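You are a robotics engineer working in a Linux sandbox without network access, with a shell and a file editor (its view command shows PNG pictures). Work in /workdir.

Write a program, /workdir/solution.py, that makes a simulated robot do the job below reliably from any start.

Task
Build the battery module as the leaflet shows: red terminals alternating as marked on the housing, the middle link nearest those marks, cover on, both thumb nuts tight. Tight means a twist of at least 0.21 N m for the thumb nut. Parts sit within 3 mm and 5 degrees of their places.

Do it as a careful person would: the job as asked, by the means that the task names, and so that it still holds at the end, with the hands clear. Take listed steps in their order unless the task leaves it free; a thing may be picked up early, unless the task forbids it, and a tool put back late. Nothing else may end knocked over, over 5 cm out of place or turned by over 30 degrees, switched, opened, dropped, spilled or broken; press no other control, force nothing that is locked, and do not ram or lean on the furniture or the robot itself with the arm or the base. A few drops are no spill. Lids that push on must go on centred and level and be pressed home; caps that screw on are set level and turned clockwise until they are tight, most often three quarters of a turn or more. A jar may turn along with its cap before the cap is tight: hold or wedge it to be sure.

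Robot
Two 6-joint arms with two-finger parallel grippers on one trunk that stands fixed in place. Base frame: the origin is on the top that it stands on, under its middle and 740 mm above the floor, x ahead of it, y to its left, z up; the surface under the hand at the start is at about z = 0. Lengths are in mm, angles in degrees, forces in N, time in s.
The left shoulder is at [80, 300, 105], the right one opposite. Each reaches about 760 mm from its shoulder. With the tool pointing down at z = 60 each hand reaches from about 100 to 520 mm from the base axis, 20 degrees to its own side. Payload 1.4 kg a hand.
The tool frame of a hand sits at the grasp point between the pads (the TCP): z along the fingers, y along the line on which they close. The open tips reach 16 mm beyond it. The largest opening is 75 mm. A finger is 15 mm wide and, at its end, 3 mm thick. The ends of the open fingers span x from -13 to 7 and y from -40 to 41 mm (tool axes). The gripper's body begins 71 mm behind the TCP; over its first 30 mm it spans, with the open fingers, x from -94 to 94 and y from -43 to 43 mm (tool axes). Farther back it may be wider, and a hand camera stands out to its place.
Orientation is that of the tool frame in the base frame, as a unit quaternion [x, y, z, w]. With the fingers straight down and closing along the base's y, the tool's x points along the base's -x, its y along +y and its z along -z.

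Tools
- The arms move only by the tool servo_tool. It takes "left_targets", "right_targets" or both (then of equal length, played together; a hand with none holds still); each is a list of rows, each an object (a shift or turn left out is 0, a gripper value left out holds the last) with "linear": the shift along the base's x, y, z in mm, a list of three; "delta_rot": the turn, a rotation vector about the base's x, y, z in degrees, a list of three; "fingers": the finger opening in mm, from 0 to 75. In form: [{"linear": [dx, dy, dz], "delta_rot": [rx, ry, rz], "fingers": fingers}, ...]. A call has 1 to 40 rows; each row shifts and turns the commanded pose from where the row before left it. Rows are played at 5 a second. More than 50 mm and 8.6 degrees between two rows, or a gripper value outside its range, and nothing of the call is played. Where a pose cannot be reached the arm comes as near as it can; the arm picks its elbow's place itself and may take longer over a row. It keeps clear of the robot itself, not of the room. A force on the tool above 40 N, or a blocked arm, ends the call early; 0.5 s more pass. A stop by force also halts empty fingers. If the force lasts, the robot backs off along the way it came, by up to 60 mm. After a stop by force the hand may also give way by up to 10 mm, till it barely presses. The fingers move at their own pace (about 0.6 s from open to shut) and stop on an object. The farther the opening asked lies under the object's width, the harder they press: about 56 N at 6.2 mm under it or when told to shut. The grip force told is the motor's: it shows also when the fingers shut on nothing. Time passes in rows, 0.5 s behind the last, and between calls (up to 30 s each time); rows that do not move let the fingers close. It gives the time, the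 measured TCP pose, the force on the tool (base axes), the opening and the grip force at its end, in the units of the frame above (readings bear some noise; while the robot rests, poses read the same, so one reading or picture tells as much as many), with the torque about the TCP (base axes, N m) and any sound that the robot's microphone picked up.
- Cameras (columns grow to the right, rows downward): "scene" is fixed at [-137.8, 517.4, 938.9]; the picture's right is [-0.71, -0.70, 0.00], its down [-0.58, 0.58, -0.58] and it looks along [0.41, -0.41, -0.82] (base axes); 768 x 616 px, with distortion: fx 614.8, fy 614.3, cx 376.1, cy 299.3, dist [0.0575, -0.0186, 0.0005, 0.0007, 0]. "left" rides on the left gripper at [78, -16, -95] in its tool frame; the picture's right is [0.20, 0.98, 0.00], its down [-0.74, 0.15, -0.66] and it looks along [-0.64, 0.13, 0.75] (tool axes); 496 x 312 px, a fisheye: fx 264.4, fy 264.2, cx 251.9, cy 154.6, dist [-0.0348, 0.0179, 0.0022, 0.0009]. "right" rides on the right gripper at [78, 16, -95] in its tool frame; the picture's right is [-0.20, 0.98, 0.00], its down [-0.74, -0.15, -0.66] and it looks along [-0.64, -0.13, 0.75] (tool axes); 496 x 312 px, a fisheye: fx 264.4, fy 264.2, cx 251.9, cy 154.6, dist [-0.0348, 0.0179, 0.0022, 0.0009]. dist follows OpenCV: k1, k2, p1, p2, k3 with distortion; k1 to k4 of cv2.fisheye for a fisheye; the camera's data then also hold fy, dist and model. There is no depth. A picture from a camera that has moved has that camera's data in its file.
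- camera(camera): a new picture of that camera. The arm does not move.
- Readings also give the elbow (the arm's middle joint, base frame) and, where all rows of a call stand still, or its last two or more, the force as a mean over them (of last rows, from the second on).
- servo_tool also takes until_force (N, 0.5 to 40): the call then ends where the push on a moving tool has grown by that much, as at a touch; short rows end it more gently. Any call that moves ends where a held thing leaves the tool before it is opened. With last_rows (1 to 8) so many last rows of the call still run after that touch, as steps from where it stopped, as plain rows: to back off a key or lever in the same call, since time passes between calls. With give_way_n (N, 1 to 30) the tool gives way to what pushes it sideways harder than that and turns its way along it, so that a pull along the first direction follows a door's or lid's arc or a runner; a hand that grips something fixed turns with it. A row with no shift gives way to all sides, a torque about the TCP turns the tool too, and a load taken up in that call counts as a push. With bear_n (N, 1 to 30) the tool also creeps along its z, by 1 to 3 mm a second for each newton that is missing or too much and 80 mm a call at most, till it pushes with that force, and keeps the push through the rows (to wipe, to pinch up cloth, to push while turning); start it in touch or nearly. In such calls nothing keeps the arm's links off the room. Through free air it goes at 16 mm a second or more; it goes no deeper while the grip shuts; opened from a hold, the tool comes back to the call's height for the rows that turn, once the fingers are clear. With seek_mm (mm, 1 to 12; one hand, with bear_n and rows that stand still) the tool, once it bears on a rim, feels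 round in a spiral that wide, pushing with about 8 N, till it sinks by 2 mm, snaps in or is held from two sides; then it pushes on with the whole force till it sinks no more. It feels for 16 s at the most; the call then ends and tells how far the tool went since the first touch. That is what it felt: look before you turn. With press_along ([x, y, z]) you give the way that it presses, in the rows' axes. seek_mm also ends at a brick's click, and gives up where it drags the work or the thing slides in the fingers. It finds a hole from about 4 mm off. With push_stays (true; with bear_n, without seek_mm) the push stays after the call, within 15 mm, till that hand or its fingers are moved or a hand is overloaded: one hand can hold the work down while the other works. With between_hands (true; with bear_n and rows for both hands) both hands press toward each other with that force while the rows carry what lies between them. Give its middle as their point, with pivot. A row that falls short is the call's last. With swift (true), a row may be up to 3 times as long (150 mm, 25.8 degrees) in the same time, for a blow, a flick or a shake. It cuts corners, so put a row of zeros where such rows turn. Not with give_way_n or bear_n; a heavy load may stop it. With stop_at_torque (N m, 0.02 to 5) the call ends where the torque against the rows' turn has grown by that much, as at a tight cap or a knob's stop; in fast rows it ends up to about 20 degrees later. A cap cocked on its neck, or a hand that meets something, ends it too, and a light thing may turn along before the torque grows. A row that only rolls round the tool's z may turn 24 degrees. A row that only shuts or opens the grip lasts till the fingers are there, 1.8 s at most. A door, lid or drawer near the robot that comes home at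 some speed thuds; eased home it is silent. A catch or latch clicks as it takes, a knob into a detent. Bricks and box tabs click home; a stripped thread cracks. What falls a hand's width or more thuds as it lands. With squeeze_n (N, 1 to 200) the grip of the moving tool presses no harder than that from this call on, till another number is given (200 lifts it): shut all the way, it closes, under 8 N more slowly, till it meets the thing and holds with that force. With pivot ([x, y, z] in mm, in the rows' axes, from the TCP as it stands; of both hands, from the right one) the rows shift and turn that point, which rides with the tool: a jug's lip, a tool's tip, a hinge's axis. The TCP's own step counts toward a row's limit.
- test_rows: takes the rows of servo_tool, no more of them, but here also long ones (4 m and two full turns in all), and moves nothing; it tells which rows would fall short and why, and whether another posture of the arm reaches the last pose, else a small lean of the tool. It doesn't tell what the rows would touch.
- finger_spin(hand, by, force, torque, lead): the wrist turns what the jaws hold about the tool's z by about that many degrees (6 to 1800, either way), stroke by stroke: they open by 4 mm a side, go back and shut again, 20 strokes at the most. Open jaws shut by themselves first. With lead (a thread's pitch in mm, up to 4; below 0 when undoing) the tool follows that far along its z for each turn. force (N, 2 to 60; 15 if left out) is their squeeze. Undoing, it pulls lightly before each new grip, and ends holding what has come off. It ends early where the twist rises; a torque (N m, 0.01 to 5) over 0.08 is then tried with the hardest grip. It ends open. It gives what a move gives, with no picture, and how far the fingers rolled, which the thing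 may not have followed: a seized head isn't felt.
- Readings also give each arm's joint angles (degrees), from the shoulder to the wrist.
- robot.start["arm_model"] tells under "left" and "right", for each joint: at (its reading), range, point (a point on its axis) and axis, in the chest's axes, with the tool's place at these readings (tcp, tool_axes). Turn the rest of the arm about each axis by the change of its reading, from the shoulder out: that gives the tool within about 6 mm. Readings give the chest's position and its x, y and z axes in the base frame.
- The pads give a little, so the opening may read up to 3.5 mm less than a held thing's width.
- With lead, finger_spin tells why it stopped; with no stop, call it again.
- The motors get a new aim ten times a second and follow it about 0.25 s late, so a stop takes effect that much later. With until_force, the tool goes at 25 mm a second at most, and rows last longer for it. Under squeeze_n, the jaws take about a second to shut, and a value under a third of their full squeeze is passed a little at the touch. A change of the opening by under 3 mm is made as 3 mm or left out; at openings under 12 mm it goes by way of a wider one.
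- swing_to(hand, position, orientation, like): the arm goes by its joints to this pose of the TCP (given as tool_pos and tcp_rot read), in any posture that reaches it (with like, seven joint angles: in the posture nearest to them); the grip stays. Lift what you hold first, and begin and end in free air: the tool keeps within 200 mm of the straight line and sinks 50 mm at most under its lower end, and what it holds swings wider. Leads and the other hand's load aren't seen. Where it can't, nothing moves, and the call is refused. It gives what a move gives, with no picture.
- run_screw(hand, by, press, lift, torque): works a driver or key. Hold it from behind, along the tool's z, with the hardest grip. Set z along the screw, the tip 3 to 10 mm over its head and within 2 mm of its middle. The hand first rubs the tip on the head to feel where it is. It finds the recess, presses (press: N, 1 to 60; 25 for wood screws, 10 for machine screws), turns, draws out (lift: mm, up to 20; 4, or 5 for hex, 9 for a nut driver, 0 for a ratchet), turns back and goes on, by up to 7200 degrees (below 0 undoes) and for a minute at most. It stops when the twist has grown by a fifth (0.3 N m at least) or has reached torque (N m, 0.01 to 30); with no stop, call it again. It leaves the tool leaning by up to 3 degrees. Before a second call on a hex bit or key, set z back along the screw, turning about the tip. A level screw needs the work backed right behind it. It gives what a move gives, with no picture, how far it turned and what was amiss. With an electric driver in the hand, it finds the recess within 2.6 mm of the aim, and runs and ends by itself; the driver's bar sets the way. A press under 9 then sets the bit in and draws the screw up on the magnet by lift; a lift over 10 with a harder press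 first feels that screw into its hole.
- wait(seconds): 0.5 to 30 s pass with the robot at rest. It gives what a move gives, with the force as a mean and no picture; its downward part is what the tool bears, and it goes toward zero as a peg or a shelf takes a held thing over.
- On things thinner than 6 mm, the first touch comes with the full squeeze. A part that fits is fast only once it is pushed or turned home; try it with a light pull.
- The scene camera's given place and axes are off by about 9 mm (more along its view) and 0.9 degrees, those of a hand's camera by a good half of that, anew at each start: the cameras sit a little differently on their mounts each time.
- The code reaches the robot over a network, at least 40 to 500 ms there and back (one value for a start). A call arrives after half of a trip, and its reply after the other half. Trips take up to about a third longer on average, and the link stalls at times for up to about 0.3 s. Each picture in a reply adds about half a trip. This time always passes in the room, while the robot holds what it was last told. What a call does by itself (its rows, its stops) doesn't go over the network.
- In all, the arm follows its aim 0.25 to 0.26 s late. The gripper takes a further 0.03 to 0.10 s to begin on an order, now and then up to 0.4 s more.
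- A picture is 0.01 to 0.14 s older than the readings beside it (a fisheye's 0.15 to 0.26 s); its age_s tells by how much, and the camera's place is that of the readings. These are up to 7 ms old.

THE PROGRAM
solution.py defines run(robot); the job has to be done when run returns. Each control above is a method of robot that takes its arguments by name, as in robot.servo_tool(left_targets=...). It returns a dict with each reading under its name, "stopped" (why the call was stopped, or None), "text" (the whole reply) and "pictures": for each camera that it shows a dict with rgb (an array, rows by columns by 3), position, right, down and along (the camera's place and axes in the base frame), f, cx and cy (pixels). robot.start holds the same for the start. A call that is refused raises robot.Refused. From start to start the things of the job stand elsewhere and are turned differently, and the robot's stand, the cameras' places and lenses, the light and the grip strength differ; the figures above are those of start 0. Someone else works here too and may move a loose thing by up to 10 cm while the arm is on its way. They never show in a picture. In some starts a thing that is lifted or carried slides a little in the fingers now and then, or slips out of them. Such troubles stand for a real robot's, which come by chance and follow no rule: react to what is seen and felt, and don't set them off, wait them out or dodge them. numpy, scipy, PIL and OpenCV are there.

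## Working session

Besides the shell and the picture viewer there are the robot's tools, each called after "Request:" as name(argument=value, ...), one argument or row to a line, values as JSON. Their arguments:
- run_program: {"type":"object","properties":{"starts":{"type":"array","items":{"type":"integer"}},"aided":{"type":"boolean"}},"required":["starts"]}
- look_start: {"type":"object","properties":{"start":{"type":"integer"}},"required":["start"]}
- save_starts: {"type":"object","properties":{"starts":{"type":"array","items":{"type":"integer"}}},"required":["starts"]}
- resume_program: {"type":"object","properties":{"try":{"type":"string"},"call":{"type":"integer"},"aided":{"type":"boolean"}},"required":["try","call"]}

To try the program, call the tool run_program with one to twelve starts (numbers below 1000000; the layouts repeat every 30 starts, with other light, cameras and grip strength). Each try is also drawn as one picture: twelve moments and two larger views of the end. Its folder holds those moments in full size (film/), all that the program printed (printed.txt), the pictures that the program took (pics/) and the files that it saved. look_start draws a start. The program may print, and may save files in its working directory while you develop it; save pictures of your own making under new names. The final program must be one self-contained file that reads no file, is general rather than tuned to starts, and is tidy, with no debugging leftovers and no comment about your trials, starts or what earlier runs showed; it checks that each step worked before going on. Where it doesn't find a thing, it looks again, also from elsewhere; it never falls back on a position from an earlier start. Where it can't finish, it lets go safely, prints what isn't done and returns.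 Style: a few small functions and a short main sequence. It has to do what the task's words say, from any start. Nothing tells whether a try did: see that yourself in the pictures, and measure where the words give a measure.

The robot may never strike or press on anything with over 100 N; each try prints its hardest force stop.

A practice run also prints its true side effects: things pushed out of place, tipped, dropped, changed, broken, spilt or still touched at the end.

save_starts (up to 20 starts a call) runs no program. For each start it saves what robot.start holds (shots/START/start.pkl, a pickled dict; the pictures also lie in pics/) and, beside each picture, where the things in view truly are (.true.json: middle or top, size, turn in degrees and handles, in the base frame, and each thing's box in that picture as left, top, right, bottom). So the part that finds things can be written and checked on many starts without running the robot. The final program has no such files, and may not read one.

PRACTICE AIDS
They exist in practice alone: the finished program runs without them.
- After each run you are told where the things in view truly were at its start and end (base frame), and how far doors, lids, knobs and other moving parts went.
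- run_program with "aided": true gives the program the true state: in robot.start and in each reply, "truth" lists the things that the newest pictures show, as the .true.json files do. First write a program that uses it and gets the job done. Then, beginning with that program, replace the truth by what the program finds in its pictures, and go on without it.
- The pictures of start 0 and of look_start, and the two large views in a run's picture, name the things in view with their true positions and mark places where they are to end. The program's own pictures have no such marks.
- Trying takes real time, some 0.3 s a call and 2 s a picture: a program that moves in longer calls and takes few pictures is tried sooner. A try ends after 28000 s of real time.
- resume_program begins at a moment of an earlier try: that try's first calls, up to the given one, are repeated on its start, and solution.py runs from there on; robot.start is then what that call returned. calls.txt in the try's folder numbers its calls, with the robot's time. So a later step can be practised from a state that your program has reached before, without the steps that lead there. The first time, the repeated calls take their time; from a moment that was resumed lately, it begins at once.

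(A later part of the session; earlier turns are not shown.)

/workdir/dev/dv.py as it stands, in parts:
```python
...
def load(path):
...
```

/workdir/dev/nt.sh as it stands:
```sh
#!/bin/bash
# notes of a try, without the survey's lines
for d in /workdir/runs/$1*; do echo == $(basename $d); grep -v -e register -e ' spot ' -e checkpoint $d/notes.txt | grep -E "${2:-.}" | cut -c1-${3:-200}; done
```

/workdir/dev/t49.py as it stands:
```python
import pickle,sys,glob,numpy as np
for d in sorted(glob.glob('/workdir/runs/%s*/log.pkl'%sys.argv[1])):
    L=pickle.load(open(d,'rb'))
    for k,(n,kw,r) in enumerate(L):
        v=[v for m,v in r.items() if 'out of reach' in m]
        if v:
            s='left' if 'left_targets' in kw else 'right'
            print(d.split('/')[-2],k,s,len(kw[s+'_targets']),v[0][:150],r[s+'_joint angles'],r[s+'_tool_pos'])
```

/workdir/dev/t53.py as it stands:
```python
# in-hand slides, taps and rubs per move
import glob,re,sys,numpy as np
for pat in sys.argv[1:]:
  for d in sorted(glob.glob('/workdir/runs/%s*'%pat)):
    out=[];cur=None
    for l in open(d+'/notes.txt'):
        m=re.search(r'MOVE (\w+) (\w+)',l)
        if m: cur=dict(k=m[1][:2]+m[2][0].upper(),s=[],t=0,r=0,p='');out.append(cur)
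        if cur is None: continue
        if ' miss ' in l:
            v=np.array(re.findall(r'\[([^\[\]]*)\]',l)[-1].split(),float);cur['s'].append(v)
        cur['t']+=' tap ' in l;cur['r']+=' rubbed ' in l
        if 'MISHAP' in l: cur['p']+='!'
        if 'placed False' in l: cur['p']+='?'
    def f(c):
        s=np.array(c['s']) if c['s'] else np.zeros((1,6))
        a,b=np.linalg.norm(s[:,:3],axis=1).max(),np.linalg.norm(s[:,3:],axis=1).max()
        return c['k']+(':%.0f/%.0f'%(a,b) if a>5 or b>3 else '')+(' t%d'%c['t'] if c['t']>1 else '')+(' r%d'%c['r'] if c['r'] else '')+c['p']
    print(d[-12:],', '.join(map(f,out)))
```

Request:
run_program(
  starts=[30,31,33,34,40,72,43,74,45,46,48,49],
  aided=true,
)

```text
start 30: the program ran to its end; ended at 1976 s after 647 calls; force stops 0; side effects: none; picture: runs/029_start30/film.png
truly, at the start (base frame, mm): small cell middle [134.0, 155.0, 54.0], turned 142.0 degrees; small cell middle [282.0, 525.0, 54.0], turned 6.0 degrees; small cell middle [491.0, 20.0, 54.0], turned -24.0 degrees; small cell middle [347.0, 517.0, 54.0], turned 37.0 degrees; cell separator middle [473.0, -123.0, 55.0], turned -100.0 degrees; cell link middle [175.0, -104.0, 9.0], turned -78.0 degrees; cell separator middle [466.0, -165.0, 55.0], turned -100.0 degrees; cell link middle [218.0, -160.0, 9.0], turned 179.0 degrees; cell separator middle [458.0, -206.0, 55.0], turned -100.0 degrees; cell link middle [266.0, -312.0, 9.0], turned 105.0 degrees; module cover middle [237.0, 210.0, 13.0], turned -79.0 degrees; thumb nut middle [405.0, 307.0, 8.0], turned 102.0 degrees; thumb nut middle [109.0, -101.0, 8.0], turned 172.0 degrees; slotted holder middle [466.0, -165.0, 17.0], turned -100.0 degrees; module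 housing middle [373.0, 100.0, 77.0], turned -90.0 degrees; leaflet middle [640.0, 11.0, 133.0], turned -90.0 degrees
truly, at the end (base frame, mm): small cell middle [373.0, 43.0, 70.0], turned 90.0 degrees; small cell middle [373.0, 157.0, 70.0], turned -91.0 degrees; small cell middle [372.0, 81.0, 70.0], turned -90.0 degrees; small cell middle [373.0, 119.0, 70.0], turned 90.0 degrees; cell separator middle [373.0, 137.0, 63.0], turned -90.0 degrees; cell link middle [356.0, 100.0, 123.0], turned -92.0 degrees; cell separator middle [373.0, 100.0, 63.0], turned -90.0 degrees; cell link middle [389.0, 138.0, 123.0], turned -91.0 degrees; cell separator middle [373.0, 62.0, 63.0], turned -90.0 degrees; cell link middle [389.0, 62.0, 123.0], turned -89.0 degrees; module cover middle [373.0, 101.0, 145.0], turned -90.0 degrees; thumb nut middle [373.0, 203.0, 145.0], turned 104.0 degrees; thumb nut middle [373.0, -3.0, 145.0], turned 113.0 degrees; slotted holder middle [466.0, -165.0, 17.0], turned -100.0 degrees; module housing middle [373.0, 100.0, 77.0], turned -90.0 degrees
Nut tightened with 0.46 N m
Nut tightened with 0.43 N m
The module is built.
real 2093.3590471744537

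start 31: the program ran to its end; ended at 1986 s after 705 calls; force stops 0; side effects: none; picture: runs/029_start31/film.png
truly, at the start (base frame, mm): small cell middle [471.0, 233.0, 54.0], turned 34.0 degrees; small cell middle [281.0, 514.0, 54.0], turned -113.0 degrees; small cell middle [579.0, 472.0, 54.0], turned -169.0 degrees; small cell middle [299.0, 435.0, 54.0], turned -15.0 degrees; cell separator middle [396.0, 10.0, 55.0], turned -79.0 degrees; cell link middle [147.0, 96.0, 9.0], turned -6.0 degrees; cell separator middle [403.0, -31.0, 55.0], turned -79.0 degrees; cell link middle [321.0, -80.0, 9.0], turned -100.0 degrees; cell separator middle [411.0, -73.0, 55.0], turned -79.0 degrees; cell link middle [168.0, -188.0, 9.0], turned -6.0 degrees; module cover middle [222.0, 310.0, 13.0], turned -84.0 degrees; thumb nut middle [482.0, 332.0, 8.0], turned -31.0 degrees; thumb nut middle [243.0, 102.0, 8.0], turned 27.0 degrees; module housing middle [373.0, 200.0, 77.0], turned -90.0 degrees; leaflet middle [632.0, 209.0, 133.0], turned -91.0 degrees; slotted holder middle [403.0, -31.0, 17.0], turned -79.0 degrees
truly, at the end (base frame, mm): small cell middle [373.0, 220.0, 70.0], turned 90.0 degrees; small cell middle [373.0, 182.0, 70.0], turned -91.0 degrees; small cell middle [373.0, 144.0, 70.0], turned 90.0 degrees; small cell middle [373.0, 257.0, 70.0], turned -91.0 degrees; cell separator middle [373.0, 201.0, 63.0], turned -90.0 degrees; cell link middle [390.0, 238.0, 123.0], turned 91.0 degrees; cell separator middle [373.0, 162.0, 63.0], turned -90.0 degrees; cell link middle [358.0, 201.0, 123.0], turned -91.0 degrees; cell separator middle [373.0, 238.0, 63.0], turned -90.0 degrees; cell link middle [389.0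, 162.0, 123.0], turned 89.0 degrees; module cover middle [372.0, 201.0, 145.0], turned 90.0 degrees; thumb nut middle [373.0, 303.0, 145.0], turned 41.0 degrees; thumb nut middle [373.0, 97.0, 145.0], turned 53.0 degrees; module housing middle [373.0, 200.0, 77.0], turned -90.0 degrees; leaflet middle [632.0, 209.0, 133.0], turned -91.0 degrees
Nut tightened with 0.42 N m
Nut tightened with 0.45 N m
The module is built.
real 2134.077097415924

start 33: the program ran to its end; ended at 1874 s after 673 calls; force stops 0; side effects: none; picture: runs/029_start33/film.png
truly, at the start (base frame, mm): small cell middle [432.0, 171.0, 54.0], turned 120.0 degrees; small cell middle [356.0, 209.0, 54.0], turned 167.0 degrees; small cell middle [532.0, 294.0, 54.0], turned 77.0 degrees; small cell middle [460.0, 370.0, 54.0], turned 90.0 degrees; cell separator middle [426.0, -239.0, 55.0], turned -59.0 degrees; cell link middle [117.0, -77.0, 9.0], turned -7.0 degrees; cell separator middle [448.0, -274.0, 55.0], turned -58.0 degrees; cell link middle [310.0, -264.0, 9.0], turned -66.0 degrees; cell separator middle [470.0, -310.0, 55.0], turned -58.0 degrees; cell link middle [253.0, -368.0, 9.0], turned -176.0 degrees; module cover middle [230.0, 49.0, 13.0], turned 94.0 degrees; thumb nut middle [226.0, 382.0, 8.0], turned 89.0 degrees; thumb nut middle [228.0, -199.0, 8.0], turned -173.0 degrees; slotted holder middle [448.0, -274.0, 17.0], turned -58.0 degrees; module housing middle [373.0, 0.0, 77.0], turned -90.0 degrees; leaflet middle [637.0, -40.0, 133.0], turned -89.0 degrees
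truly, at the end (base frame, mm): small cell middle [373.0, 19.0, 70.0], turned 90.0 degrees; small cell middle [372.0, -57.0, 70.0], turned 90.0 degrees; small cell middle [372.0, -19.0, 70.0], turned -90.0 degrees; small cell middle [373.0, 57.0, 70.0], turned -89.0 degrees; cell separator middle [372.0, -39.0, 63.0], turned -90.0 degrees; cell link middle [388.0, 38.0, 123.0], turned -90.0 degrees; cell separator middle [372.0, -1.0, 63.0], turned -90.0 degrees; cell link middle [356.0, 0.0, 123.0], turned 89.0 degrees; cell separator middle [372.0, 37.0, 63.0], turned -90.0 degrees; cell link middle [388.0, -37.0, 123.0], turned -90.0 degrees; module cover middle [373.0, 0.0, 145.0], turned 90.0 degrees; thumb nut middle [373.0, 103.0, 145.0], turned 100.0 degrees; thumb nut middle [373.0, -103.0, 145.0], turned 158.0 degrees; slotted holder middle [448.0, -274.0, 17.0], turned -58.0 degrees; module housing middle [373.0, 0.0, 77.0], turned -90.0 degrees
Mishap: the link is no longer where it was
Nut tightened with 0.42 N m
Nut tightened with 0.45 N m
The module is built.
real 2133.208010196686

start 34: the program ran to its end; ended at 2094 s after 647 calls; force stops 0; side effects: none; picture: runs/029_start34/film.png
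truly, at the start (base frame, mm): small cell middle [354.0, 231.0, 54.0], turned -13.0 degrees; small cell middle [494.0, 268.0, 54.0], turned 94.0 degrees; small cell middle [171.0, 115.0, 54.0], turned 118.0 degrees; small cell middle [544.0, 365.0, 54.0], turned -161.0 degrees; cell separator middle [456.0, -229.0, 55.0], turned -78.0 degrees; cell link middle [79.0, -79.0, 9.0], turned -161.0 degrees; cell separator middle [465.0, -270.0, 55.0], turned -78.0 degrees; cell link middle [318.0, -294.0, 9.0], turned 89.0 degrees; cell separator middle [474.0, -311.0, 55.0], turned -78.0 degrees; cell link middle [192.0, -377.0, 9.0], turned -22.0 degrees; module cover middle [258.0, -11.0, 13.0], turned -91.0 degrees; thumb nut middle [499.0, 146.0, 8.0], turned 162.0 degrees; thumb nut middle [145.0, -132.0, 8.0], turned -169.0 degrees; slotted holder middle [465.0, -270.0, 17.0], turned -78.0 degrees; module housing middle [373.0, 0.0, 77.0], turned -90.0 degrees; leaflet middle [646.0, -6.0, 133.0], turned -88.0 degrees
truly, at the end (base frame, mm): small cell middle [373.0, 57.0, 70.0], turned -90.0 degrees; small cell middle [373.0, -19.0, 70.0], turned -90.0 degrees; small cell middle [373.0, -57.0, 70.0], turned 90.0 degrees; small cell middle [373.0, 19.0, 70.0], turned 90.0 degrees; cell separator middle [372.0, -38.0, 63.0], turned -90.0 degrees; cell link middle [388.0, 39.0, 123.0], turned -90.0 degrees; cell separator middle [372.0, 0.0, 63.0], turned -90.0 degrees; cell link middle [357.0, 0.0, 123.0], turned 91.0 degrees; cell separator middle [373.0, 38.0, 63.0], turned -90.0 degrees; cell link middle [390.0, -38.0, 123.0], turned 91.0 degrees; module cover middle [374.0, 1.0, 145.0], turned -90.0 degrees; thumb nut middle [373.0, 103.0, 145.0],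 turned -169.0 degrees; thumb nut middle [373.0, -103.0, 145.0], turned -138.0 degrees; slotted holder middle [465.0, -270.0, 17.0], turned -78.0 degrees
Nut tightened with 0.46 N m
Nut tightened with 0.41 N m
The module is built.
real 2252.3454928398132

start 40: the program ran to its end; ended at 2351 s after 672 calls; force stops 0; side effects: none; picture: runs/029_start40/film.png
truly, at the start (base frame, mm): small cell middle [186.0, 122.0, 54.0], turned 11.0 degrees; small cell middle [254.0, 187.0, 54.0], turned -167.0 degrees; small cell middle [485.0, -169.0, 54.0], turned 61.0 degrees; small cell middle [131.0, 147.0, 54.0], turned -1.0 degrees; cell separator middle [459.0, -273.0, 55.0], turned -78.0 degrees; cell link middle [248.0, -205.0, 9.0], turned 131.0 degrees; cell separator middle [467.0, -315.0, 55.0], turned -78.0 degrees; cell link middle [185.0, -332.0, 9.0], turned -91.0 degrees; cell separator middle [476.0, -356.0, 55.0], turned -78.0 degrees; cell link middle [222.0, -516.0, 9.0], turned 176.0 degrees; module cover middle [112.0, -65.0, 13.0], turned -81.0 degrees; thumb nut middle [359.0, 160.0, 8.0], turned -122.0 degrees; thumb nut middle [327.0, 104.0, 8.0], turned 38.0 degrees; slotted holder middle [467.0, -315.0, 17.0], turned -78.0 degrees; module housing middle [373.0, -100.0, 77.0], turned -90.0 degrees; leaflet middle [639.0, -117.0, 133.0], turned -92.0 degrees
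truly, at the end (base frame, mm): small cell middle [372.0, -119.0, 70.0], turned -90.0 degrees; small cell middle [372.0, -81.0, 70.0], turned 90.0 degrees; small cell middle [373.0, -157.0, 70.0], turned 90.0 degrees; small cell middle [373.0, -43.0, 70.0], turned -90.0 degrees; cell separator middle [372.0, -137.0, 63.0], turned -90.0 degrees; cell link middle [389.0, -63.0, 123.0], turned -90.0 degrees; cell separator middle [372.0, -99.0, 63.0], turned -90.0 degrees; cell link middle [356.0, -100.0, 123.0], turned 90.0 degrees; cell separator middle [373.0, -61.0, 63.0], turned -90.0 degrees; cell link middle [388.0, -137.0, 123.0], turned -89.0 degrees; module cover middle [372.0, -101.0, 145.0], turned -90.0 degrees; thumb nut middle [373.0, 3.0, 145.0], turned -123.0 degrees; thumb nut middle [373.0, -203.0, 145.0], turned 28.0 degrees; slotted holder middle [467.0, -314.0, 17.0], turned -78.0 degrees; module housing middle [373.0, -100.0, 77.0], turned -90.0 degrees
Mishap: the cell is no longer where it was
Nut tightened with 0.43 N m
Nut tightened with 0.52 N m
The module is built.
real 2379.5845079421997

start 72: the program ran to its end; ended at 1987 s after 663 calls; force stops 0; side effects: none; picture: runs/029_start72/film.png
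truly, at the start (base frame, mm): small cell middle [488.0, 163.0, 54.0], turned -107.0 degrees; small cell middle [130.0, 131.0, 54.0], turned 176.0 degrees; small cell middle [267.0, 369.0, 54.0], turned -94.0 degrees; small cell middle [274.0, 295.0, 54.0], turned -6.0 degrees; cell separator middle [470.0, -112.0, 55.0], turned -102.0 degrees; cell link middle [270.0, -188.0, 9.0], turned -124.0 degrees; cell separator middle [461.0, -153.0, 55.0], turned -102.0 degrees; cell link middle [363.0, -109.0, 9.0], turned -149.0 degrees; cell separator middle [452.0, -195.0, 55.0], turned -102.0 degrees; cell link middle [193.0, -208.0, 9.0], turned -23.0 degrees; module cover middle [256.0, 27.0, 13.0], turned -90.0 degrees; thumb nut middle [204.0, 401.0, 8.0], turned 3.0 degrees; thumb nut middle [168.0, -11.0, 8.0], turned 64.0 degrees; slotted holder middle [461.0, -153.0, 17.0], turned -102.0 degrees; module housing middle [373.0, 100.0, 77.0], turned -90.0 degrees; leaflet middle [643.0, 100.0, 133.0], turned -93.0 degrees
truly, at the end (base frame, mm): small cell middle [373.0, 81.0, 70.0], turned -90.0 degrees; small cell middle [373.0, 43.0, 70.0], turned 90.0 degrees; small cell middle [373.0, 119.0, 70.0], turned 90.0 degrees; small cell middle [373.0, 157.0, 70.0], turned -90.0 degrees; cell separator middle [373.0, 138.0, 63.0], turned -90.0 degrees; cell link middle [357.0, 100.0, 123.0], turned -91.0 degrees; cell separator middle [373.0, 100.0, 63.0], turned -90.0 degrees; cell link middle [388.0, 138.0, 123.0], turned -90.0 degrees; cell separator middle [373.0, 62.0, 63.0], turned -91.0 degrees; cell link middle [388.0, 63.0, 123.0], turned 90.0 degrees; module cover middle [373.0, 100.0, 145.0], turned -90.0 degrees; thumb nut middle [373.0, 203.0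, 145.0], turned -76.0 degrees; thumb nut middle [373.0, -3.0, 145.0], turned 50.0 degrees; slotted holder middle [461.0, -153.0, 17.0], turned -102.0 degrees; module housing middle [373.0, 100.0, 77.0], turned -90.0 degrees
Mishap: the link is no longer where it was
Mishap: the link is not square between the fingers
Nut tightened with 0.41 N m
Nut tightened with 0.43 N m
The module is built.
real 2212.31410241127

start 43: the program ran to its end; ended at 3871 s after 1103 calls; force stops 0; side effects: none; picture: runs/029_start43/film.png
truly, at the start (base frame, mm): small cell middle [486.0, 40.0, 54.0], turned 96.0 degrees; small cell middle [426.0, 130.0, 54.0], turned 147.0 degrees; small cell middle [179.0, 72.0, 54.0], turned -103.0 degrees; small cell middle [469.0, 260.0, 54.0], turned -32.0 degrees; cell separator middle [409.0, -326.0, 55.0], turned -76.0 degrees; cell link middle [254.0, -326.0, 9.0], turned 103.0 degrees; cell separator middle [419.0, -369.0, 55.0], turned -76.0 degrees; cell link middle [272.0, -406.0, 9.0], turned -103.0 degrees; cell separator middle [430.0, -409.0, 55.0], turned -76.0 degrees; cell link middle [175.0, -437.0, 9.0], turned 166.0 degrees; module cover middle [143.0, -107.0, 13.0], turned -84.0 degrees; thumb nut middle [260.0, 92.0, 8.0], turned -93.0 degrees; thumb nut middle [282.0, -76.0, 8.0], turned 178.0 degrees; slotted holder middle [419.0, -369.0, 17.0], turned -76.0 degrees; module housing middle [373.0, -100.0, 77.0], turned -90.0 degrees; leaflet middle [647.0, -59.0, 133.0], turned -89.0 degrees
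truly, at the end (base frame, mm): small cell middle [373.0, -157.0, 70.0], turned 90.0 degrees; small cell middle [373.0, -81.0, 70.0], turned 90.0 degrees; small cell middle [373.0, -119.0, 70.0], turned -90.0 degrees; small cell middle [373.0, -43.0, 70.0], turned -90.0 degrees; cell separator middle [372.0, -138.0, 63.0], turned -90.0 degrees; cell link middle [356.0, -101.0, 123.0], turned -89.0 degrees; cell separator middle [373.0, -100.0, 63.0], turned -90.0 degrees; cell link middle [389.0, -63.0, 123.0], turned 90.0 degrees; cell separator middle [373.0, -62.0, 63.0], turned -90.0 degrees; cell link middle [388.0, -138.0, 123.0], turned -91.0 degrees; module cover middle [372.0, -100.0, 145.0], turned -90.0 degrees; thumb nut middle [373.0, -203.0, 145.0], turned -124.0 degrees; thumb nut middle [148.0, -59.0, 13.0], turned 126.0 degrees; slotted holder middle [419.0, -369.0, 17.0], turned -76.0 degrees; module housing middle [373.0, -100.0, 77.0], turned -90.0 degrees
Mishap: stopped in row 12 (right hand): the held thing left the tool; the commanded pose is now the measured one
Nut tightened with 0.42 N m
Mishap: the nut does not go into its place
Mishap: the nut does not go into its place
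Mishap: the nut does not go into its place
Mishap: the nut does not go into its place
Mishap: the nut does not go into its place
Mishap: the nut does not go into its place
Mishap: stopped in row 8 (left hand): the held thing left the tool; the commanded pose is now the measured one
Mishap: the nut does not show in the hand
Mishap: the nut does not show in the hand
Mishap: the nut is no longer where it was
Not done: not in sight: nut; 1 x nut not fitted
real 4121.267910003662

start 74: the program ran to its end; ended at 1860 s after 639 calls; force stops 0; side effects: none; picture: runs/029_start74/film.png
truly, at the start (base frame, mm): small cell middle [442.0, 15.0, 54.0], turned 81.0 degrees; small cell middle [421.0, 214.0, 54.0], turned -90.0 degrees; small cell middle [339.0, 337.0, 54.0], turned -1.0 degrees; small cell middle [245.0, 314.0, 54.0], turned -15.0 degrees; cell separator middle [282.0, -218.0, 55.0], turned -58.0 degrees; cell link middle [194.0, -195.0, 9.0], turned 73.0 degrees; cell separator middle [304.0, -254.0, 55.0], turned -58.0 degrees; cell link middle [435.0, -60.0, 9.0], turned -122.0 degrees; cell separator middle [327.0, -289.0, 55.0], turned -58.0 degrees; cell link middle [285.0, -417.0, 9.0], turned 157.0 degrees; module cover middle [193.0, 3.0, 13.0], turned -90.0 degrees; thumb nut middle [251.0, 226.0, 8.0], turned 18.0 degrees; thumb nut middle [107.0, -34.0, 8.0], turned 39.0 degrees; slotted holder middle [304.0, -254.0, 17.0], turned -58.0 degrees; module housing middle [323.0, 0.0, 77.0], turned -90.0 degrees; leaflet middle [588.0, -23.0, 133.0], turned -89.0 degrees
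truly, at the end (base frame, mm): small cell middle [323.0, -57.0, 70.0], turned 91.0 degrees; small cell middle [322.0, -19.0, 70.0], turned -90.0 degrees; small cell middle [323.0, 57.0, 70.0], turned -90.0 degrees; small cell middle [323.0, 19.0, 70.0], turned 90.0 degrees; cell separator middle [323.0, 38.0, 63.0], turned -90.0 degrees; cell link middle [338.0, 38.0, 123.0], turned 89.0 degrees; cell separator middle [323.0, -38.0, 63.0], turned -90.0 degrees; cell link middle [339.0, -38.0, 123.0], turned -88.0 degrees; cell separator middle [323.0, 1.0, 63.0], turned -90.0 degrees; cell link middle [306.0, 0.0, 123.0], turned -91.0 degrees; module cover middle [321.0, -1.0, 145.0], turned -90.0 degrees; thumb nut middle [323.0, 103.0, 145.0], turned -26.0 degrees; thumb nut middle [323.0, -103.0, 145.0], turned 16.0 degrees; slotted holder middle [304.0, -254.0, 17.0], turned -58.0 degrees; module housing middle [323.0, 0.0, 77.0], turned -90.0 degrees
Mishap: the link is no longer where it was
Nut tightened with 0.51 N m
Nut tightened with 0.42 N m
The module is built.
real 2003.0064389705658

start 45: the program ran to its end; ended at 2059 s after 695 calls; force stops 0; side effects: none; picture: runs/029_start45/film.png
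truly, at the start (base frame, mm): small cell middle [492.0, 62.0, 54.0], turned -103.0 degrees; small cell middle [404.0, 365.0, 54.0], turned -42.0 degrees; small cell middle [219.0, 294.0, 54.0], turned -7.0 degrees; small cell middle [330.0, 197.0, 54.0], turned 80.0 degrees; cell separator middle [451.0, -217.0, 55.0], turned -116.0 degrees; cell link middle [221.0, -187.0, 9.0], turned -179.0 degrees; cell separator middle [432.0, -255.0, 55.0], turned -116.0 degrees; cell link middle [287.0, -288.0, 9.0], turned -108.0 degrees; cell separator middle [414.0, -292.0, 55.0], turned -116.0 degrees; cell link middle [198.0, -362.0, 9.0], turned -115.0 degrees; module cover middle [158.0, 49.0, 13.0], turned 65.0 degrees; thumb nut middle [484.0, 150.0, 8.0], turned -87.0 degrees; thumb nut middle [137.0, -153.0, 8.0], turned 11.0 degrees; slotted holder middle [432.0, -255.0, 17.0], turned -116.0 degrees; module housing middle [373.0, 0.0, 77.0], turned -90.0 degrees; leaflet middle [646.0, 2.0, 133.0], turned -90.0 degrees
truly, at the end (base frame, mm): small cell middle [373.0, -19.0, 70.0], turned -90.0 degrees; small cell middle [372.0, 57.0, 70.0], turned -90.0 degrees; small cell middle [373.0, -57.0, 70.0], turned 91.0 degrees; small cell middle [372.0, 19.0, 70.0], turned 90.0 degrees; cell separator middle [372.0, 38.0, 63.0], turned -90.0 degrees; cell link middle [389.0, -38.0, 123.0], turned 91.0 degrees; cell separator middle [373.0, 0.0, 63.0], turned -90.0 degrees; cell link middle [389.0, 38.0, 123.0], turned -91.0 degrees; cell separator middle [373.0, -38.0, 63.0], turned -90.0 degrees; cell link middle [356.0, 0.0, 123.0], turned 91.0 degrees; module cover middle [373.0, 0.0, 145.0], turned 90.0 degrees; thumb nut middle [373.0, 103.0, 145.0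], turned -95.0 degrees; thumb nut middle [373.0, -103.0, 145.0], turned 47.0 degrees; slotted holder middle [432.0, -255.0, 17.0], turned -116.0 degrees
Mishap: the link is no longer where it was
Nut tightened with 0.41 N m
Mishap: stopped in row 5 (left hand): the held thing left the tool; the commanded pose is now the measured one
Nut tightened with 0.41 N m
The module is built.
real 2127.1553497314453

start 46: the program ran to its end; ended at 1909 s after 652 calls; force stops 0; side effects: none; picture: runs/029_start46/film.png
truly, at the start (base frame, mm): small cell middle [490.0, 86.0, 54.0], turned -63.0 degrees; small cell middle [456.0, 346.0, 54.0], turned 128.0 degrees; small cell middle [348.0, 326.0, 54.0], turned -138.0 degrees; small cell middle [227.0, 390.0, 54.0], turned 116.0 degrees; cell separator middle [418.0, -116.0, 55.0], turned -61.0 degrees; cell link middle [153.0, 6.0, 9.0], turned 83.0 degrees; cell separator middle [439.0, -153.0, 55.0], turned -61.0 degrees; cell link middle [269.0, -76.0, 9.0], turned 53.0 degrees; cell separator middle [459.0, -190.0, 55.0], turned -61.0 degrees; cell link middle [181.0, -197.0, 9.0], turned 76.0 degrees; module cover middle [155.0, 125.0, 13.0], turned 164.0 degrees; thumb nut middle [202.0, 308.0, 8.0], turned -14.0 degrees; thumb nut middle [244.0, 17.0, 8.0], turned -176.0 degrees; slotted holder middle [439.0, -153.0, 17.0], turned -61.0 degrees; module housing middle [373.0, 100.0, 77.0], turned -90.0 degrees; leaflet middle [642.0, 100.0, 133.0], turned -90.0 degrees
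truly, at the end (base frame, mm): small cell middle [372.0, 157.0, 70.0], turned -90.0 degrees; small cell middle [373.0, 119.0, 70.0], turned 90.0 degrees; small cell middle [372.0, 43.0, 70.0], turned 90.0 degrees; small cell middle [373.0, 81.0, 70.0], turned -90.0 degrees; cell separator middle [373.0, 62.0, 63.0], turned -90.0 degrees; cell link middle [356.0, 100.0, 123.0], turned 88.0 degrees; cell separator middle [373.0, 100.0, 63.0], turned -90.0 degrees; cell link middle [389.0, 139.0, 123.0], turned 90.0 degrees; cell separator middle [373.0, 137.0, 63.0], turned -90.0 degrees; cell link middle [388.0, 62.0, 123.0], turned 89.0 degrees; module cover middle [372.0, 101.0, 145.0], turned -90.0 degrees; thumb nut middle [373.0, 203.0, 145.0], turned 46.0 degrees; thumb nut middle [373.0, -3.0, 145.0], turned -178.0 degrees; slotted holder middle [439.0, -153.0, 17.0], turned -61.0 degrees; module housing middle [373.0, 100.0, 77.0], turned -90.0 degrees
Nut tightened with 0.44 N m
Nut tightened with 0.47 N m
The module is built.
real 2034.5168900489807

start 48: the program ran to its end; ended at 2101 s after 697 calls; force stops 0; side effects: none; picture: runs/029_start48/film.png
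truly, at the start (base frame, mm): small cell middle [496.0, 50.0, 54.0], turned -22.0 degrees; small cell middle [433.0, 400.0, 54.0], turned -79.0 degrees; small cell middle [255.0, 3.0, 54.0], turned 39.0 degrees; small cell middle [272.0, 370.0, 54.0], turned 42.0 degrees; cell separator middle [457.0, -207.0, 55.0], turned -100.0 degrees; cell link middle [132.0, -51.0, 9.0], turned 165.0 degrees; cell separator middle [450.0, -248.0, 55.0], turned -100.0 degrees; cell link middle [242.0, -293.0, 9.0], turned 45.0 degrees; cell separator middle [442.0, -290.0, 55.0], turned -100.0 degrees; cell link middle [191.0, -361.0, 9.0], turned 12.0 degrees; module cover middle [109.0, 158.0, 13.0], turned 15.0 degrees; thumb nut middle [393.0, 272.0, 8.0], turned -107.0 degrees; thumb nut middle [360.0, -193.0, 8.0], turned 91.0 degrees; slotted holder middle [450.0, -248.0, 17.0], turned -100.0 degrees; module housing middle [373.0, 0.0, 77.0], turned -90.0 degrees; leaflet middle [640.0, 12.0, 133.0], turned -92.0 degrees
truly, at the end (base frame, mm): small cell middle [373.0, -19.0, 70.0], turned -90.0 degrees; small cell middle [373.0, 57.0, 70.0], turned -90.0 degrees; small cell middle [373.0, -57.0, 70.0], turned 90.0 degrees; small cell middle [373.0, 19.0, 70.0], turned 90.0 degrees; cell separator middle [373.0, 38.0, 63.0], turned -90.0 degrees; cell link middle [389.0, 38.0, 123.0], turned -91.0 degrees; cell separator middle [373.0, 1.0, 63.0], turned -90.0 degrees; cell link middle [356.0, 0.0, 123.0], turned 91.0 degrees; cell separator middle [373.0, -37.0, 63.0], turned -90.0 degrees; cell link middle [389.0, -39.0, 123.0], turned 90.0 degrees; module cover middle [372.0, -1.0, 145.0], turned 90.0 degrees; thumb nut middle [373.0, 103.0, 145.0], turned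 -121.0 degrees; thumb nut middle [373.0, -103.0, 145.0], turned 113.0 degrees; slotted holder middle [450.0, -248.0, 17.0], turned -100.0 degrees; module housing middle [373.0, 0.0, 77.0], turned -90.0 degrees
Mishap: stopped in row 1 (right hand): the held thing left the tool; the commanded pose is now the measured one
Nut tightened with 0.42 N m
Nut tightened with 0.41 N m
The module is built.
real 2175.3320665359497

start 49: the program ran to its end; ended at 2019 s after 691 calls; force stops 0; side effects: none; picture: runs/029_start49/film.png
truly, at the start (base frame, mm): small cell middle [84.0, 95.0, 54.0], turned -7.0 degrees; small cell middle [312.0, 334.0, 54.0], turned -44.0 degrees; small cell middle [316.0, 145.0, 54.0], turned 77.0 degrees; small cell middle [414.0, 293.0, 54.0], turned 86.0 degrees; cell separator middle [417.0, -358.0, 55.0], turned -101.0 degrees; cell link middle [246.0, -294.0, 9.0], turned -43.0 degrees; cell separator middle [408.0, -399.0, 55.0], turned -101.0 degrees; cell link middle [322.0, -398.0, 9.0], turned 91.0 degrees; cell separator middle [400.0, -440.0, 55.0], turned -101.0 degrees; cell link middle [162.0, -441.0, 9.0], turned 34.0 degrees; module cover middle [179.0, -41.0, 13.0], turned 165.0 degrees; thumb nut middle [243.0, 243.0, 8.0], turned 10.0 degrees; thumb nut middle [247.0, -141.0, 8.0], turned 4.0 degrees; slotted holder middle [408.0, -399.0, 17.0], turned -101.0 degrees; module housing middle [373.0, -100.0, 77.0], turned -90.0 degrees; leaflet middle [636.0, -15.0, 133.0], turned -86.0 degrees
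truly, at the end (base frame, mm): small cell middle [372.0, -119.0, 70.0], turned -90.0 degrees; small cell middle [372.0, -42.0, 70.0], turned -90.0 degrees; small cell middle [372.0, -157.0, 70.0], turned 90.0 degrees; small cell middle [372.0, -80.0, 70.0], turned 90.0 degrees; cell separator middle [372.0, -137.0, 63.0], turned -90.0 degrees; cell link middle [389.0, -137.0, 123.0], turned -89.0 degrees; cell separator middle [372.0, -62.0, 63.0], turned -90.0 degrees; cell link middle [389.0, -60.0, 123.0], turned -91.0 degrees; cell separator middle [373.0, -99.0, 63.0], turned -90.0 degrees; cell link middle [356.0, -100.0, 123.0], turned 90.0 degrees; module cover middle [372.0, -100.0, 145.0], turned 90.0 degrees; thumb nut middle [373.0, 3.0, 145.0], turned 56.0 degrees; thumb nut middle [373.0, -203.0, 145.0], turned -9.0 degrees; slotted holder middle [408.0, -399.0, 17.0], turned -101.0 degrees; module housing middle [373.0, -100.0, 77.0], turned -90.0 degrees
Nut tightened with 0.50 N m
Nut tightened with 0.42 N m
The module is built.
real 2132.598640680313
```

```bash
cd /workdir/dev; python3 t53.py 029; python3 t49.py 029; for s in 029_start43 029_start45 029_start48 027_start97; do echo == $s; grep -v -e register -e ' spot ' -e checkpoint -e guess -e measure ../runs/$s/notes.txt | grep -B5 -A3 'left the tool' | cut -c1-170; done
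```

```text
/029_start30 seR, seR, seL, ceL, ceR, ceL, ceL, ceL, ceL, liL, liL, liR, coL r2, nuL, nuR
/029_start31 seL, seL, seL, ceL, ceL, ceL, ceL, ceL, liL, liL, liL, coL, coL, nuL r1, nuL r1
/029_start33 seR, seR, seR, ceL, ceL, ceL, ceL, ceL, liL, liR, liR!, liR, coL, nuL, nuR r1
/029_start34 seR, seR, seR, ceL, ceL, ceR, ceL, ceL, ceR, liR, liL, liR, coL, nuR, nuL
/029_start40 seR r3, seR r2, seR, ceR!, ceR, ceR, ceR, ceR, liR, liR, liR, coR t3 r11, nuR t2 r4, nuL
/029_start43 seR, seR, seR, ceR, ceL, ceL, ceR, liR, liR, liR, coR, nuR!, nuR r1, nuR:5/1 t16!!, nuR, nuL t16!!, nuL t16!!, nuL!, nuR!!, nuL!
/029_start45 seR:5/0 r3, seR, seR, ceL:6/5, ceL, ceR:6/1, ceR, ceR, liR!, liR, liR, liR, coL, nuR, nuL!, nuL
/029_start46 seR, seR t2 r8, seR, ceL, ceL, ceL, ceL, ceL, liL, liL, liL r1, coL, nuL, nuR r4
/029_start48 seR, seR, seR t3 r8, ceR:6/1, ceL, ceR, ceL:3/4, liR r1, liL, liR r1, coR!, coR:5/1 t2 r4, nuR, nuL
/029_start49 seR, seR, seR, ceR, ceL, ceR, ceL, ceR, liR, liR, liR, coR, nuR, nuL
/029_start72 seR, seR, seL, ceL, ceL, ceR, ceL, liL, liL!, liR, liL!, liL, coL, nuL t2 r8, nuR
/029_start74 seR, seR, seR, ceR, ceL, ceL, ceL, ceL, liR!, liR, liL, liR, coL, nuL r4, nuR
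029_start31 700 left 2 row 1 (row 1: the arm can't take that pose from this posture; short by 0.0 mm and 3.0 degrees) [34.7, 5.6, 0.0, 93.6, 54.3, 101.4, 21.5] [372.2, 104.6, 154.5]
029_start49 505 right 2 row 1 (row 1: the arm can't take that pose from this posture; short by 0.0 mm and 3.0 degrees) [12.9, 1.0, 0.0, 96.7, 62.7, 72.3, -41.9] [372.5, -205.4, 157.5]
== 029_start43
== 029_start45
== 029_start48
== 027_start97
```

```bash
cd /workdir/dev; cat t36.py; ./nt.sh 029_start43 'MOVE|MISHAP|gripped|miss |locate' 170 | tail -50
```

```text
import pickle,sys,numpy as np,re
run=sys.argv[1];a,b=int(sys.argv[2]),int(sys.argv[3])
L=pickle.load(open('/workdir/runs/%s/log.pkl'%run,'rb'))
for k in range(a,b):
    n,kw,r=L[k]
    if n=='camera' and 'truth' in r:
        h=[t for t in r['truth'] if 'housing' in t['name']]
        if k==a or '-v' in sys.argv: print(r['truth'][0])
        if not h: continue
        h=h[0];y=np.radians(h['yaw']);R=np.array([[np.cos(y),np.sin(y)],[-np.sin(y),np.cos(y)]])
        print(k,kw['camera'],[(t['name'][-5:],(R@(np.array(t['centre'])-h['centre'])[:2]).round(1).tolist(),t['centre'][2],round(t['yaw']-h['yaw'],1)) for t in r['truth'] if (t['centre'][2]>80 and 'cell' in t['name'][-5:] or 'cover' in t['name'] and t['centre'][2]>50)])
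[657 c2154 r2253] gripped 26.60 60.50 [-0.4 -0.1 1.3 0.1 -0.2 0.2]
[664 c2179 r2278] miss [-1.5 -0.24 -2.57 -0.21 0.39 0.1 ] [0.3 -0.1 -0.7 -0.1 0.1 0.2]
[667 c2189 r2288] MOVE nut left (15,0,30) 60 0 0 0 -5.74 [163.8 110.5 0 0 0 -0.7] [366.7 1.7 137.5 0 0 14.4]
[671 c2213 r2301] locate nut 0.60 [-1.8 -0.2 0 0 0 0 ] [-0.1 1 -0.4 -0.1 0 0 ]
[673 c2218 r2304] locate nut 0.57 [2 -0.7 0 0 0 0 ] [0 0.4 -0.2 0 0 0 ]
[676 c2227 r2308] gripped 25.00 59.90 [0 -0.5 -0.6 0.1 0 0.2]
[680 c2236 r2324] miss [1.3 -1.65 -1.15 0.02 1.01 -0.35] [-1.2 0.3 3.3 -0.1 -0.2 0 ]
[697 c2305 r2395] miss [2.1 2.24 -1.49 -0.16 0.29 0.37] [-1 0.2 3.2 0.1 0.1 0 ]
[700 c2311 r2402] miss [0.36 -0.04 -1.15 0.05 -0.03 0.01] [-1.1 0.2 3.4 0 0.2 0 ]
[714 c2367 r2455] miss [-1.25 0.67 -0.06 0.13 0.32 0.03] [-0.7 0.2 3.1 0 0.5 0 ]
[727 c2419 r2498] miss [-0.13 -0.92 0.05 -0.11 -0.37 -0.09] [-0.5 0.2 3.1 0.1 0.1 0 ]
[739 c2470 r2553] MISHAP the nut does not go into its place
[748 c2499 r2586] miss [-0.82 -1.98 -3.15 -0.35 -0.32 -0.09] [-0.3 0.1 3 -0.1 0 0.1]
[767 c2574 r2663] miss [-1.35 -0.09 0.4 -0.09 -0.14 -0.5 ] [0.1 0 2.8 -0.1 0.1 0 ]
[780 c2626 r2723] miss [0.67 -0.1 -3.14 0.29 -0.38 0.05] [1 0.1 3.1 -0.2 -0.6 0 ]
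[795 c2687 r2779] miss [-1.16 0.01 0.91 -0.02 0.19 -0.06] [1.4 0 2.8 -0.1 -0.3 0 ]
[807 c2738 r2826] MISHAP the nut does not go into its place
[816 c2771 r2867] miss [-2.4 0.6 2.36 -0.21 0.36 -0.01] [2.2 0 1.8 -0.1 -0.2 0.1]
[819 c2783 r2875] MOVE nut left (15,0,46) 60 0 0 0 -11.34 [325.2 355.1 0 0 0 20.4] [366.7 1.7 137.5 0 0 59.4]
[824 c2808 r2889] locate nut 0.66 [1.8 4.3 0 0 0 0 ] [-0.1 0.2 0 0 0 0 ]
[826 c2813 r2891] locate nut 0.45 [0.7 -1.4 0 0 0 0 ] [-0.1 0.5 -0.1 0 0 0 ]
[830 c2826 r2897] gripped 25.00 59.90 [-0.4 0.5 -1.2 -0.1 -0.1 0 ]
[835 c2842 r2915] miss [0.48 -2.27 -2.55 -0.13 0.2 0.29] [-0.5 0.6 4.7 -0.1 1.3 0.2]
[851 c2905 r2978] miss [-0.09 -0.28 0.91 -1.13 -0.25 -0.06] [-0.5 0.2 4.7 0 0.4 0.1]
[868 c2973 r3051] miss [0.72 0.82 -1.06 1.03 -0.38 -0.08] [-0.2 0.4 4.8 -0.3 1.1 0.4]
[883 c3033 r3121] miss [-0.27 1.06 -1.79 -0.47 0.15 -0.18] [0.3 0.3 4.4 0 0.5 0.1]
[893 c3077 r3170] MISHAP the nut does not go into its place
[902 c3107 r3205] miss [-2.3 -0.23 -0.18 -0.64 0.02 0.02] [0.5 0.2 4.6 0 0.4 0.1]
[916 c3163 r3270] miss [0.17 0.28 -1.17 -0.04 -0.3 -0.17] [1 0.3 4.2 -0.1 0.3 0.2]
[932 c3227 r3344] miss [1.21 0.77 -1.55 -0.15 0.1 -0.01] [1.1 0.4 4.5 0.1 0.4 -0.1]
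[947 c3287 r3417] miss [-1.5 1.09 -1.31 0.75 0.08 -0.33] [1.9 0.5 3.9 0 1 0.1]
[958 c3335 r3473] MISHAP the nut does not go into its place
[967 c3364 r3507] miss [-2.65 3.87 -0.09 -0.63 -0.75 0.11] [3 -0.1 2.4 0 0.5 0.3]
[971 c3374 r3519] miss [-1.45 0.05 0.68 -0.19 0.16 0.24] [2.7 0 2.8 0 0.5 0.1]
[974 c3385 r3530] MOVE nut left (15,0,26) 60 0 0 0 -13.53 [380.1 213 0 0 0 17.6] [366.7 1.7 137.5 0 0 29.4]
[978 c3401 r3541] locate nut 0.64 [0.8 0 0 0 0 0 ] [-0.1 1.5 -0.7 -0.2 0 0 ]
[980 c3405 r3545] locate nut 0.58 [-0.4 -2.4 0 0 0 0 ] [0 0 0 0.1 0 0 ]
[983 c3415 r3549] gripped 26.60 59.50 [-1.8 0.3 -0.5 -0.1 -0.3 0 ]
[985 c3420 r3553] MISHAP stopped in row 8 (left hand): the held thing left the tool; the commanded pose is now the measured one
[1002 c3464 r3666] MOVE nut right (15,0,30) 60 0 0 0 -15.17 [338.8 144.8 0 0 0 0 ] [366.7 1.7 137.5 0 0 29.4]
[1006 c3510 r3691] locate nut 0.34 [-2 1 0 0 0 -0.] [-0.2 -2.2 0.9 0.3 0 0 ]
[1009 c3518 r3696] locate nut 0.30 [0.3 -0.2 0 0 0 0 ] [0 -0.2 0.1 0 0 0 ]
[1012 c3528 r3701] gripped 27.00 60.30 [1.1 -0.4 -0.4 0.1 0.2 0.1]
[1017 c3540 r3718] MISHAP the nut does not show in the hand
[1026 c3570 r3751] MISHAP the nut does not show in the hand
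[1036 c3610 r3791] miss [-3.2 0.56 0.08 -0.42 0.1 0.1 ] [1.7 2.5 -1.3 0.2 0.1 0.1]
[1039 c3617 r3800] miss [1.22 0.37 -1.72 -0.31 0.07 0.29] [0.5 1.7 0.8 0.2 0.1 0 ]
[1042 c3628 r3954] MOVE nut left (15,0,26) 60 0 0 0 -17.59 [133.9 -62.3 0 0 0 1.4] [366.7 1.7 137.5 0 0 89.4]
[1046 c3673 r3977] locate nut 0.21 [4 -4.1 0 0 0 0 ] [0 -0.4 0.2 0.1 0 0 ]
[1046 c3673 r3977] MISHAP the nut is no longer where it was
```

```bash
cd /workdir/dev; cat > t54.py <<'E'
# truth of one kind of thing over the calls, printed when it changes
import pickle,sys,numpy as np
run,kind=sys.argv[1:3];a,b=int(sys.argv[3]),int(sys.argv[4])
L=pickle.load(open('/workdir/runs/%s/log.pkl'%run,'rb'));last=None
for k in range(a,min(b,len(L))):
    n,kw,r=L[k]
    s=[(t['centre'],t['yaw'],t.get('size'),{k:v for k,v in t.items() if k not in('name','centre','yaw','size','box','boxes','in')} if '-v' in sys.argv else '') for t in r.get('truth',[]) if t['name'].endswith(kind)]
    if s and s!=last: print(k,kw.get('camera'),str(s).replace('.0','')[:250]);last=s
    if r.get('stopped'): print(k,'STOP',r['text'][:400].replace('\n',' | '))
    if 'sound' in str(r.keys()) or 'thud' in r.get('text',''): print(k,[ (x,r[x]) for x in r if 'sound' in x or 'hear' in x])
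E
for s in 029_start43 029_start45 029_start48 027_start97; do echo == $s; grep -v -e register -e ' spot ' -e checkpoint -e guess -e measure ../runs/$s/notes.txt | grep -B3 -A2 'MISHAP stopped' | cut -c1-170; done; python3 t54.py 029_start43 nut 360 400;  python3 t54.py 029_start43 nut 640 700
```

```text
== 029_start43
== 029_start45
== 029_start48
== 027_start97
360 None [([373, -203, 151], 164, [28, 28, 16], ''), ([346, -262, 8], -100, [28, 28, 16], '')]
364 None [([373, -203, 151], 74, [28, 28, 16], ''), ([346, -262, 8], -100, [28, 28, 16], '')]
365 None [([373, -203, 151], 73, [28, 28, 16], ''), ([346, -262, 8], -100, [28, 28, 16], '')]
368 None [([373, -203, 150], -16, [28, 28, 16], ''), ([346, -262, 8], -100, [28, 28, 16], '')]
369 None [([373, -203, 150], -18, [28, 28, 16], ''), ([346, -262, 8], -100, [28, 28, 16], '')]
372 None [([373, -203, 150], -106, [28, 28, 16], ''), ([346, -262, 8], -100, [28, 28, 16], '')]
373 None [([373, -203, 150], -108, [28, 28, 16], ''), ([346, -262, 8], -100, [28, 28, 16], '')]
376 None [([373, -203, 150], 163, [28, 28, 16], ''), ([346, -262, 8], -100, [28, 28, 16], '')]
377 None [([373, -203, 150], 162, [28, 28, 16], ''), ([346, -262, 8], -100, [28, 28, 16], '')]
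380 None [([373, -203, 150], 73, [28, 28, 16], ''), ([346, -262, 8], -100, [28, 28, 16], '')]
381 None [([373, -203, 150], 72, [28, 28, 16], ''), ([346, -262, 8], -100, [28, 28, 16], '')]
384 None [([373, -203, 149], -16, [28, 28, 16], ''), ([346, -262, 8], -100, [28, 28, 16], '')]
385 None [([373, -203, 149], -17, [28, 28, 16], ''), ([346, -262, 8], -100, [28, 28, 16], '')]
388 None [([373, -203, 149], -107, [28, 28, 16], ''), ([346, -262, 8], -100, [28, 28, 16], '')]
392 None [([373, -203, 149], 163, [28, 28, 16], ''), ([346, -262, 8], -100, [28, 28, 16], '')]
393 None [([373, -203, 149], 161, [28, 28, 16], ''), ([346, -262, 8], -100, [28, 28, 16], '')]
396 None [([373, -203, 149], 74, [28, 28, 16], ''), ([346, -262, 8], -100, [28, 28, 16], '')]
397 None [([373, -203, 149], 72, [28, 28, 16], ''), ([346, -262, 8], -100, [28, 28, 16], '')]
640 None [([373, -203, 145], -124, [28, 28, 16], ''), ([339, -443, 45], -179, [28, 28, 16], '')]
641 None [([373, -203, 145], -124, [28, 28, 16], ''), ([338, -443, 44], -180, [28, 28, 16], '')]
642 None [([373, -203, 145], -124, [28, 28, 16], ''), ([340, -442, 34], -179, [28, 28, 16], '')]
645 None [([373, -203, 145], -124, [28, 28, 16], ''), ([342, -444, 10], -180, [28, 28, 16], '')]
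646 None [([373, -203, 145], -124, [28, 28, 16], ''), ([343, -444, 8], -179, [28, 28, 16], '')]
657 None [([373, -203, 145], -124, [28, 28, 16], ''), ([343, -444, 8], -180, [28, 28, 16], '')]
658 None [([373, -203, 145], -124, [28, 28, 16], ''), ([343, -444, 29], -180, [28, 28, 16], '')]
659 None [([373, -203, 145], -124, [28, 28, 16], ''), ([162, 92, 107], -76, [28, 28, 16], '')]
660 None [([373, -203, 145], -124, [28, 28, 16], ''), ([170, 112, 45], -82, [28, 28, 16], '')]
661 None [([373, -203, 145], -124, [28, 28, 16], ''), ([170, 111, 33], -83, [28, 28, 16], '')]
662 None [([373, -203, 145], -124, [28, 28, 16], ''), ([168, 108, 32], -83, [28, 28, 16], '')]
665 None [([373, -203, 145], -124, [28, 28, 16], ''), ([169, 109, 8], -83, [28, 28, 16], '')]
676 None [([373, -203, 145], -124, [28, 28, 16], ''), ([169, 108, 8], -83, [28, 28, 16], '')]
677 None [([373, -203, 145], -124, [28, 28, 16], ''), ([169, 109, 26], -83, [28, 28, 16], '')]
678 None [([373, -203, 145], -124, [28, 28, 16], ''), ([374, 0, 169], -68, [28, 28, 16], '')]
681 None [([373, -203, 145], -124, [28, 28, 16], ''), ([372, 4, 158], -68, [28, 28, 16], '')]
682 None [([373, -203, 145], -124, [28, 28, 16], ''), ([374, 4, 164], -68, [28, 28, 16], '')]
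683 None [([373, -203, 145], -124, [28, 28, 16], ''), ([375, 3, 165], -67, [28, 28, 16], '')]
684 None [([373, -203, 145], -124, [28, 28, 16], ''), ([373, 3, 168], -67, [28, 28, 16], '')]
685 None [([373, -203, 145], -124, [28, 28, 16], ''), ([373, 4, 155], -67, [28, 28, 16], '')]
686 None [([373, -203, 145], -124, [28, 28, 16], ''), ([373, 4, 154], -167, [28, 28, 16], '')]
687 None [([373, -203, 145], -124, [28, 28, 16], ''), ([373, 5, 166], -167, [28, 28, 16], '')]
688 None [([373, -203, 145], -124, [28, 28, 16], ''), ([372, 6, 164], -167, [28, 28, 16], '')]
689 None [([373, -203, 145], -124, [28, 28, 16], ''), ([371, 3, 165], -68, [28, 28, 16], '')]
690 None [([373, -203, 145], -124, [28, 28, 16], ''), ([373, 1, 166], -68, [28, 28, 16], '')]
691 None [([373, -203, 145], -124, [28, 28, 16], ''), ([371, 3, 156], -68, [28, 28, 16], '')]
692 None [([373, -203, 145], -124, [28, 28, 16], ''), ([374, 5, 156], -167, [28, 28, 16], '')]
693 None [([373, -203, 145], -124, [28, 28, 16], ''), ([371, 7, 164], -166, [28, 28, 16], '')]
694 None [([373, -203, 145], -124, [28, 28, 16], ''), ([372, 7, 165], -166, [28, 28, 16], '')]
695 None [([373, -203, 145], -124, [28, 28, 16], ''), ([374, 4, 168], -67, [28, 28, 16], '')]
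698 None [([373, -203, 145], -124, [28, 28, 16], ''), ([372, 1, 169], -68, [28, 28, 16], '')]
```

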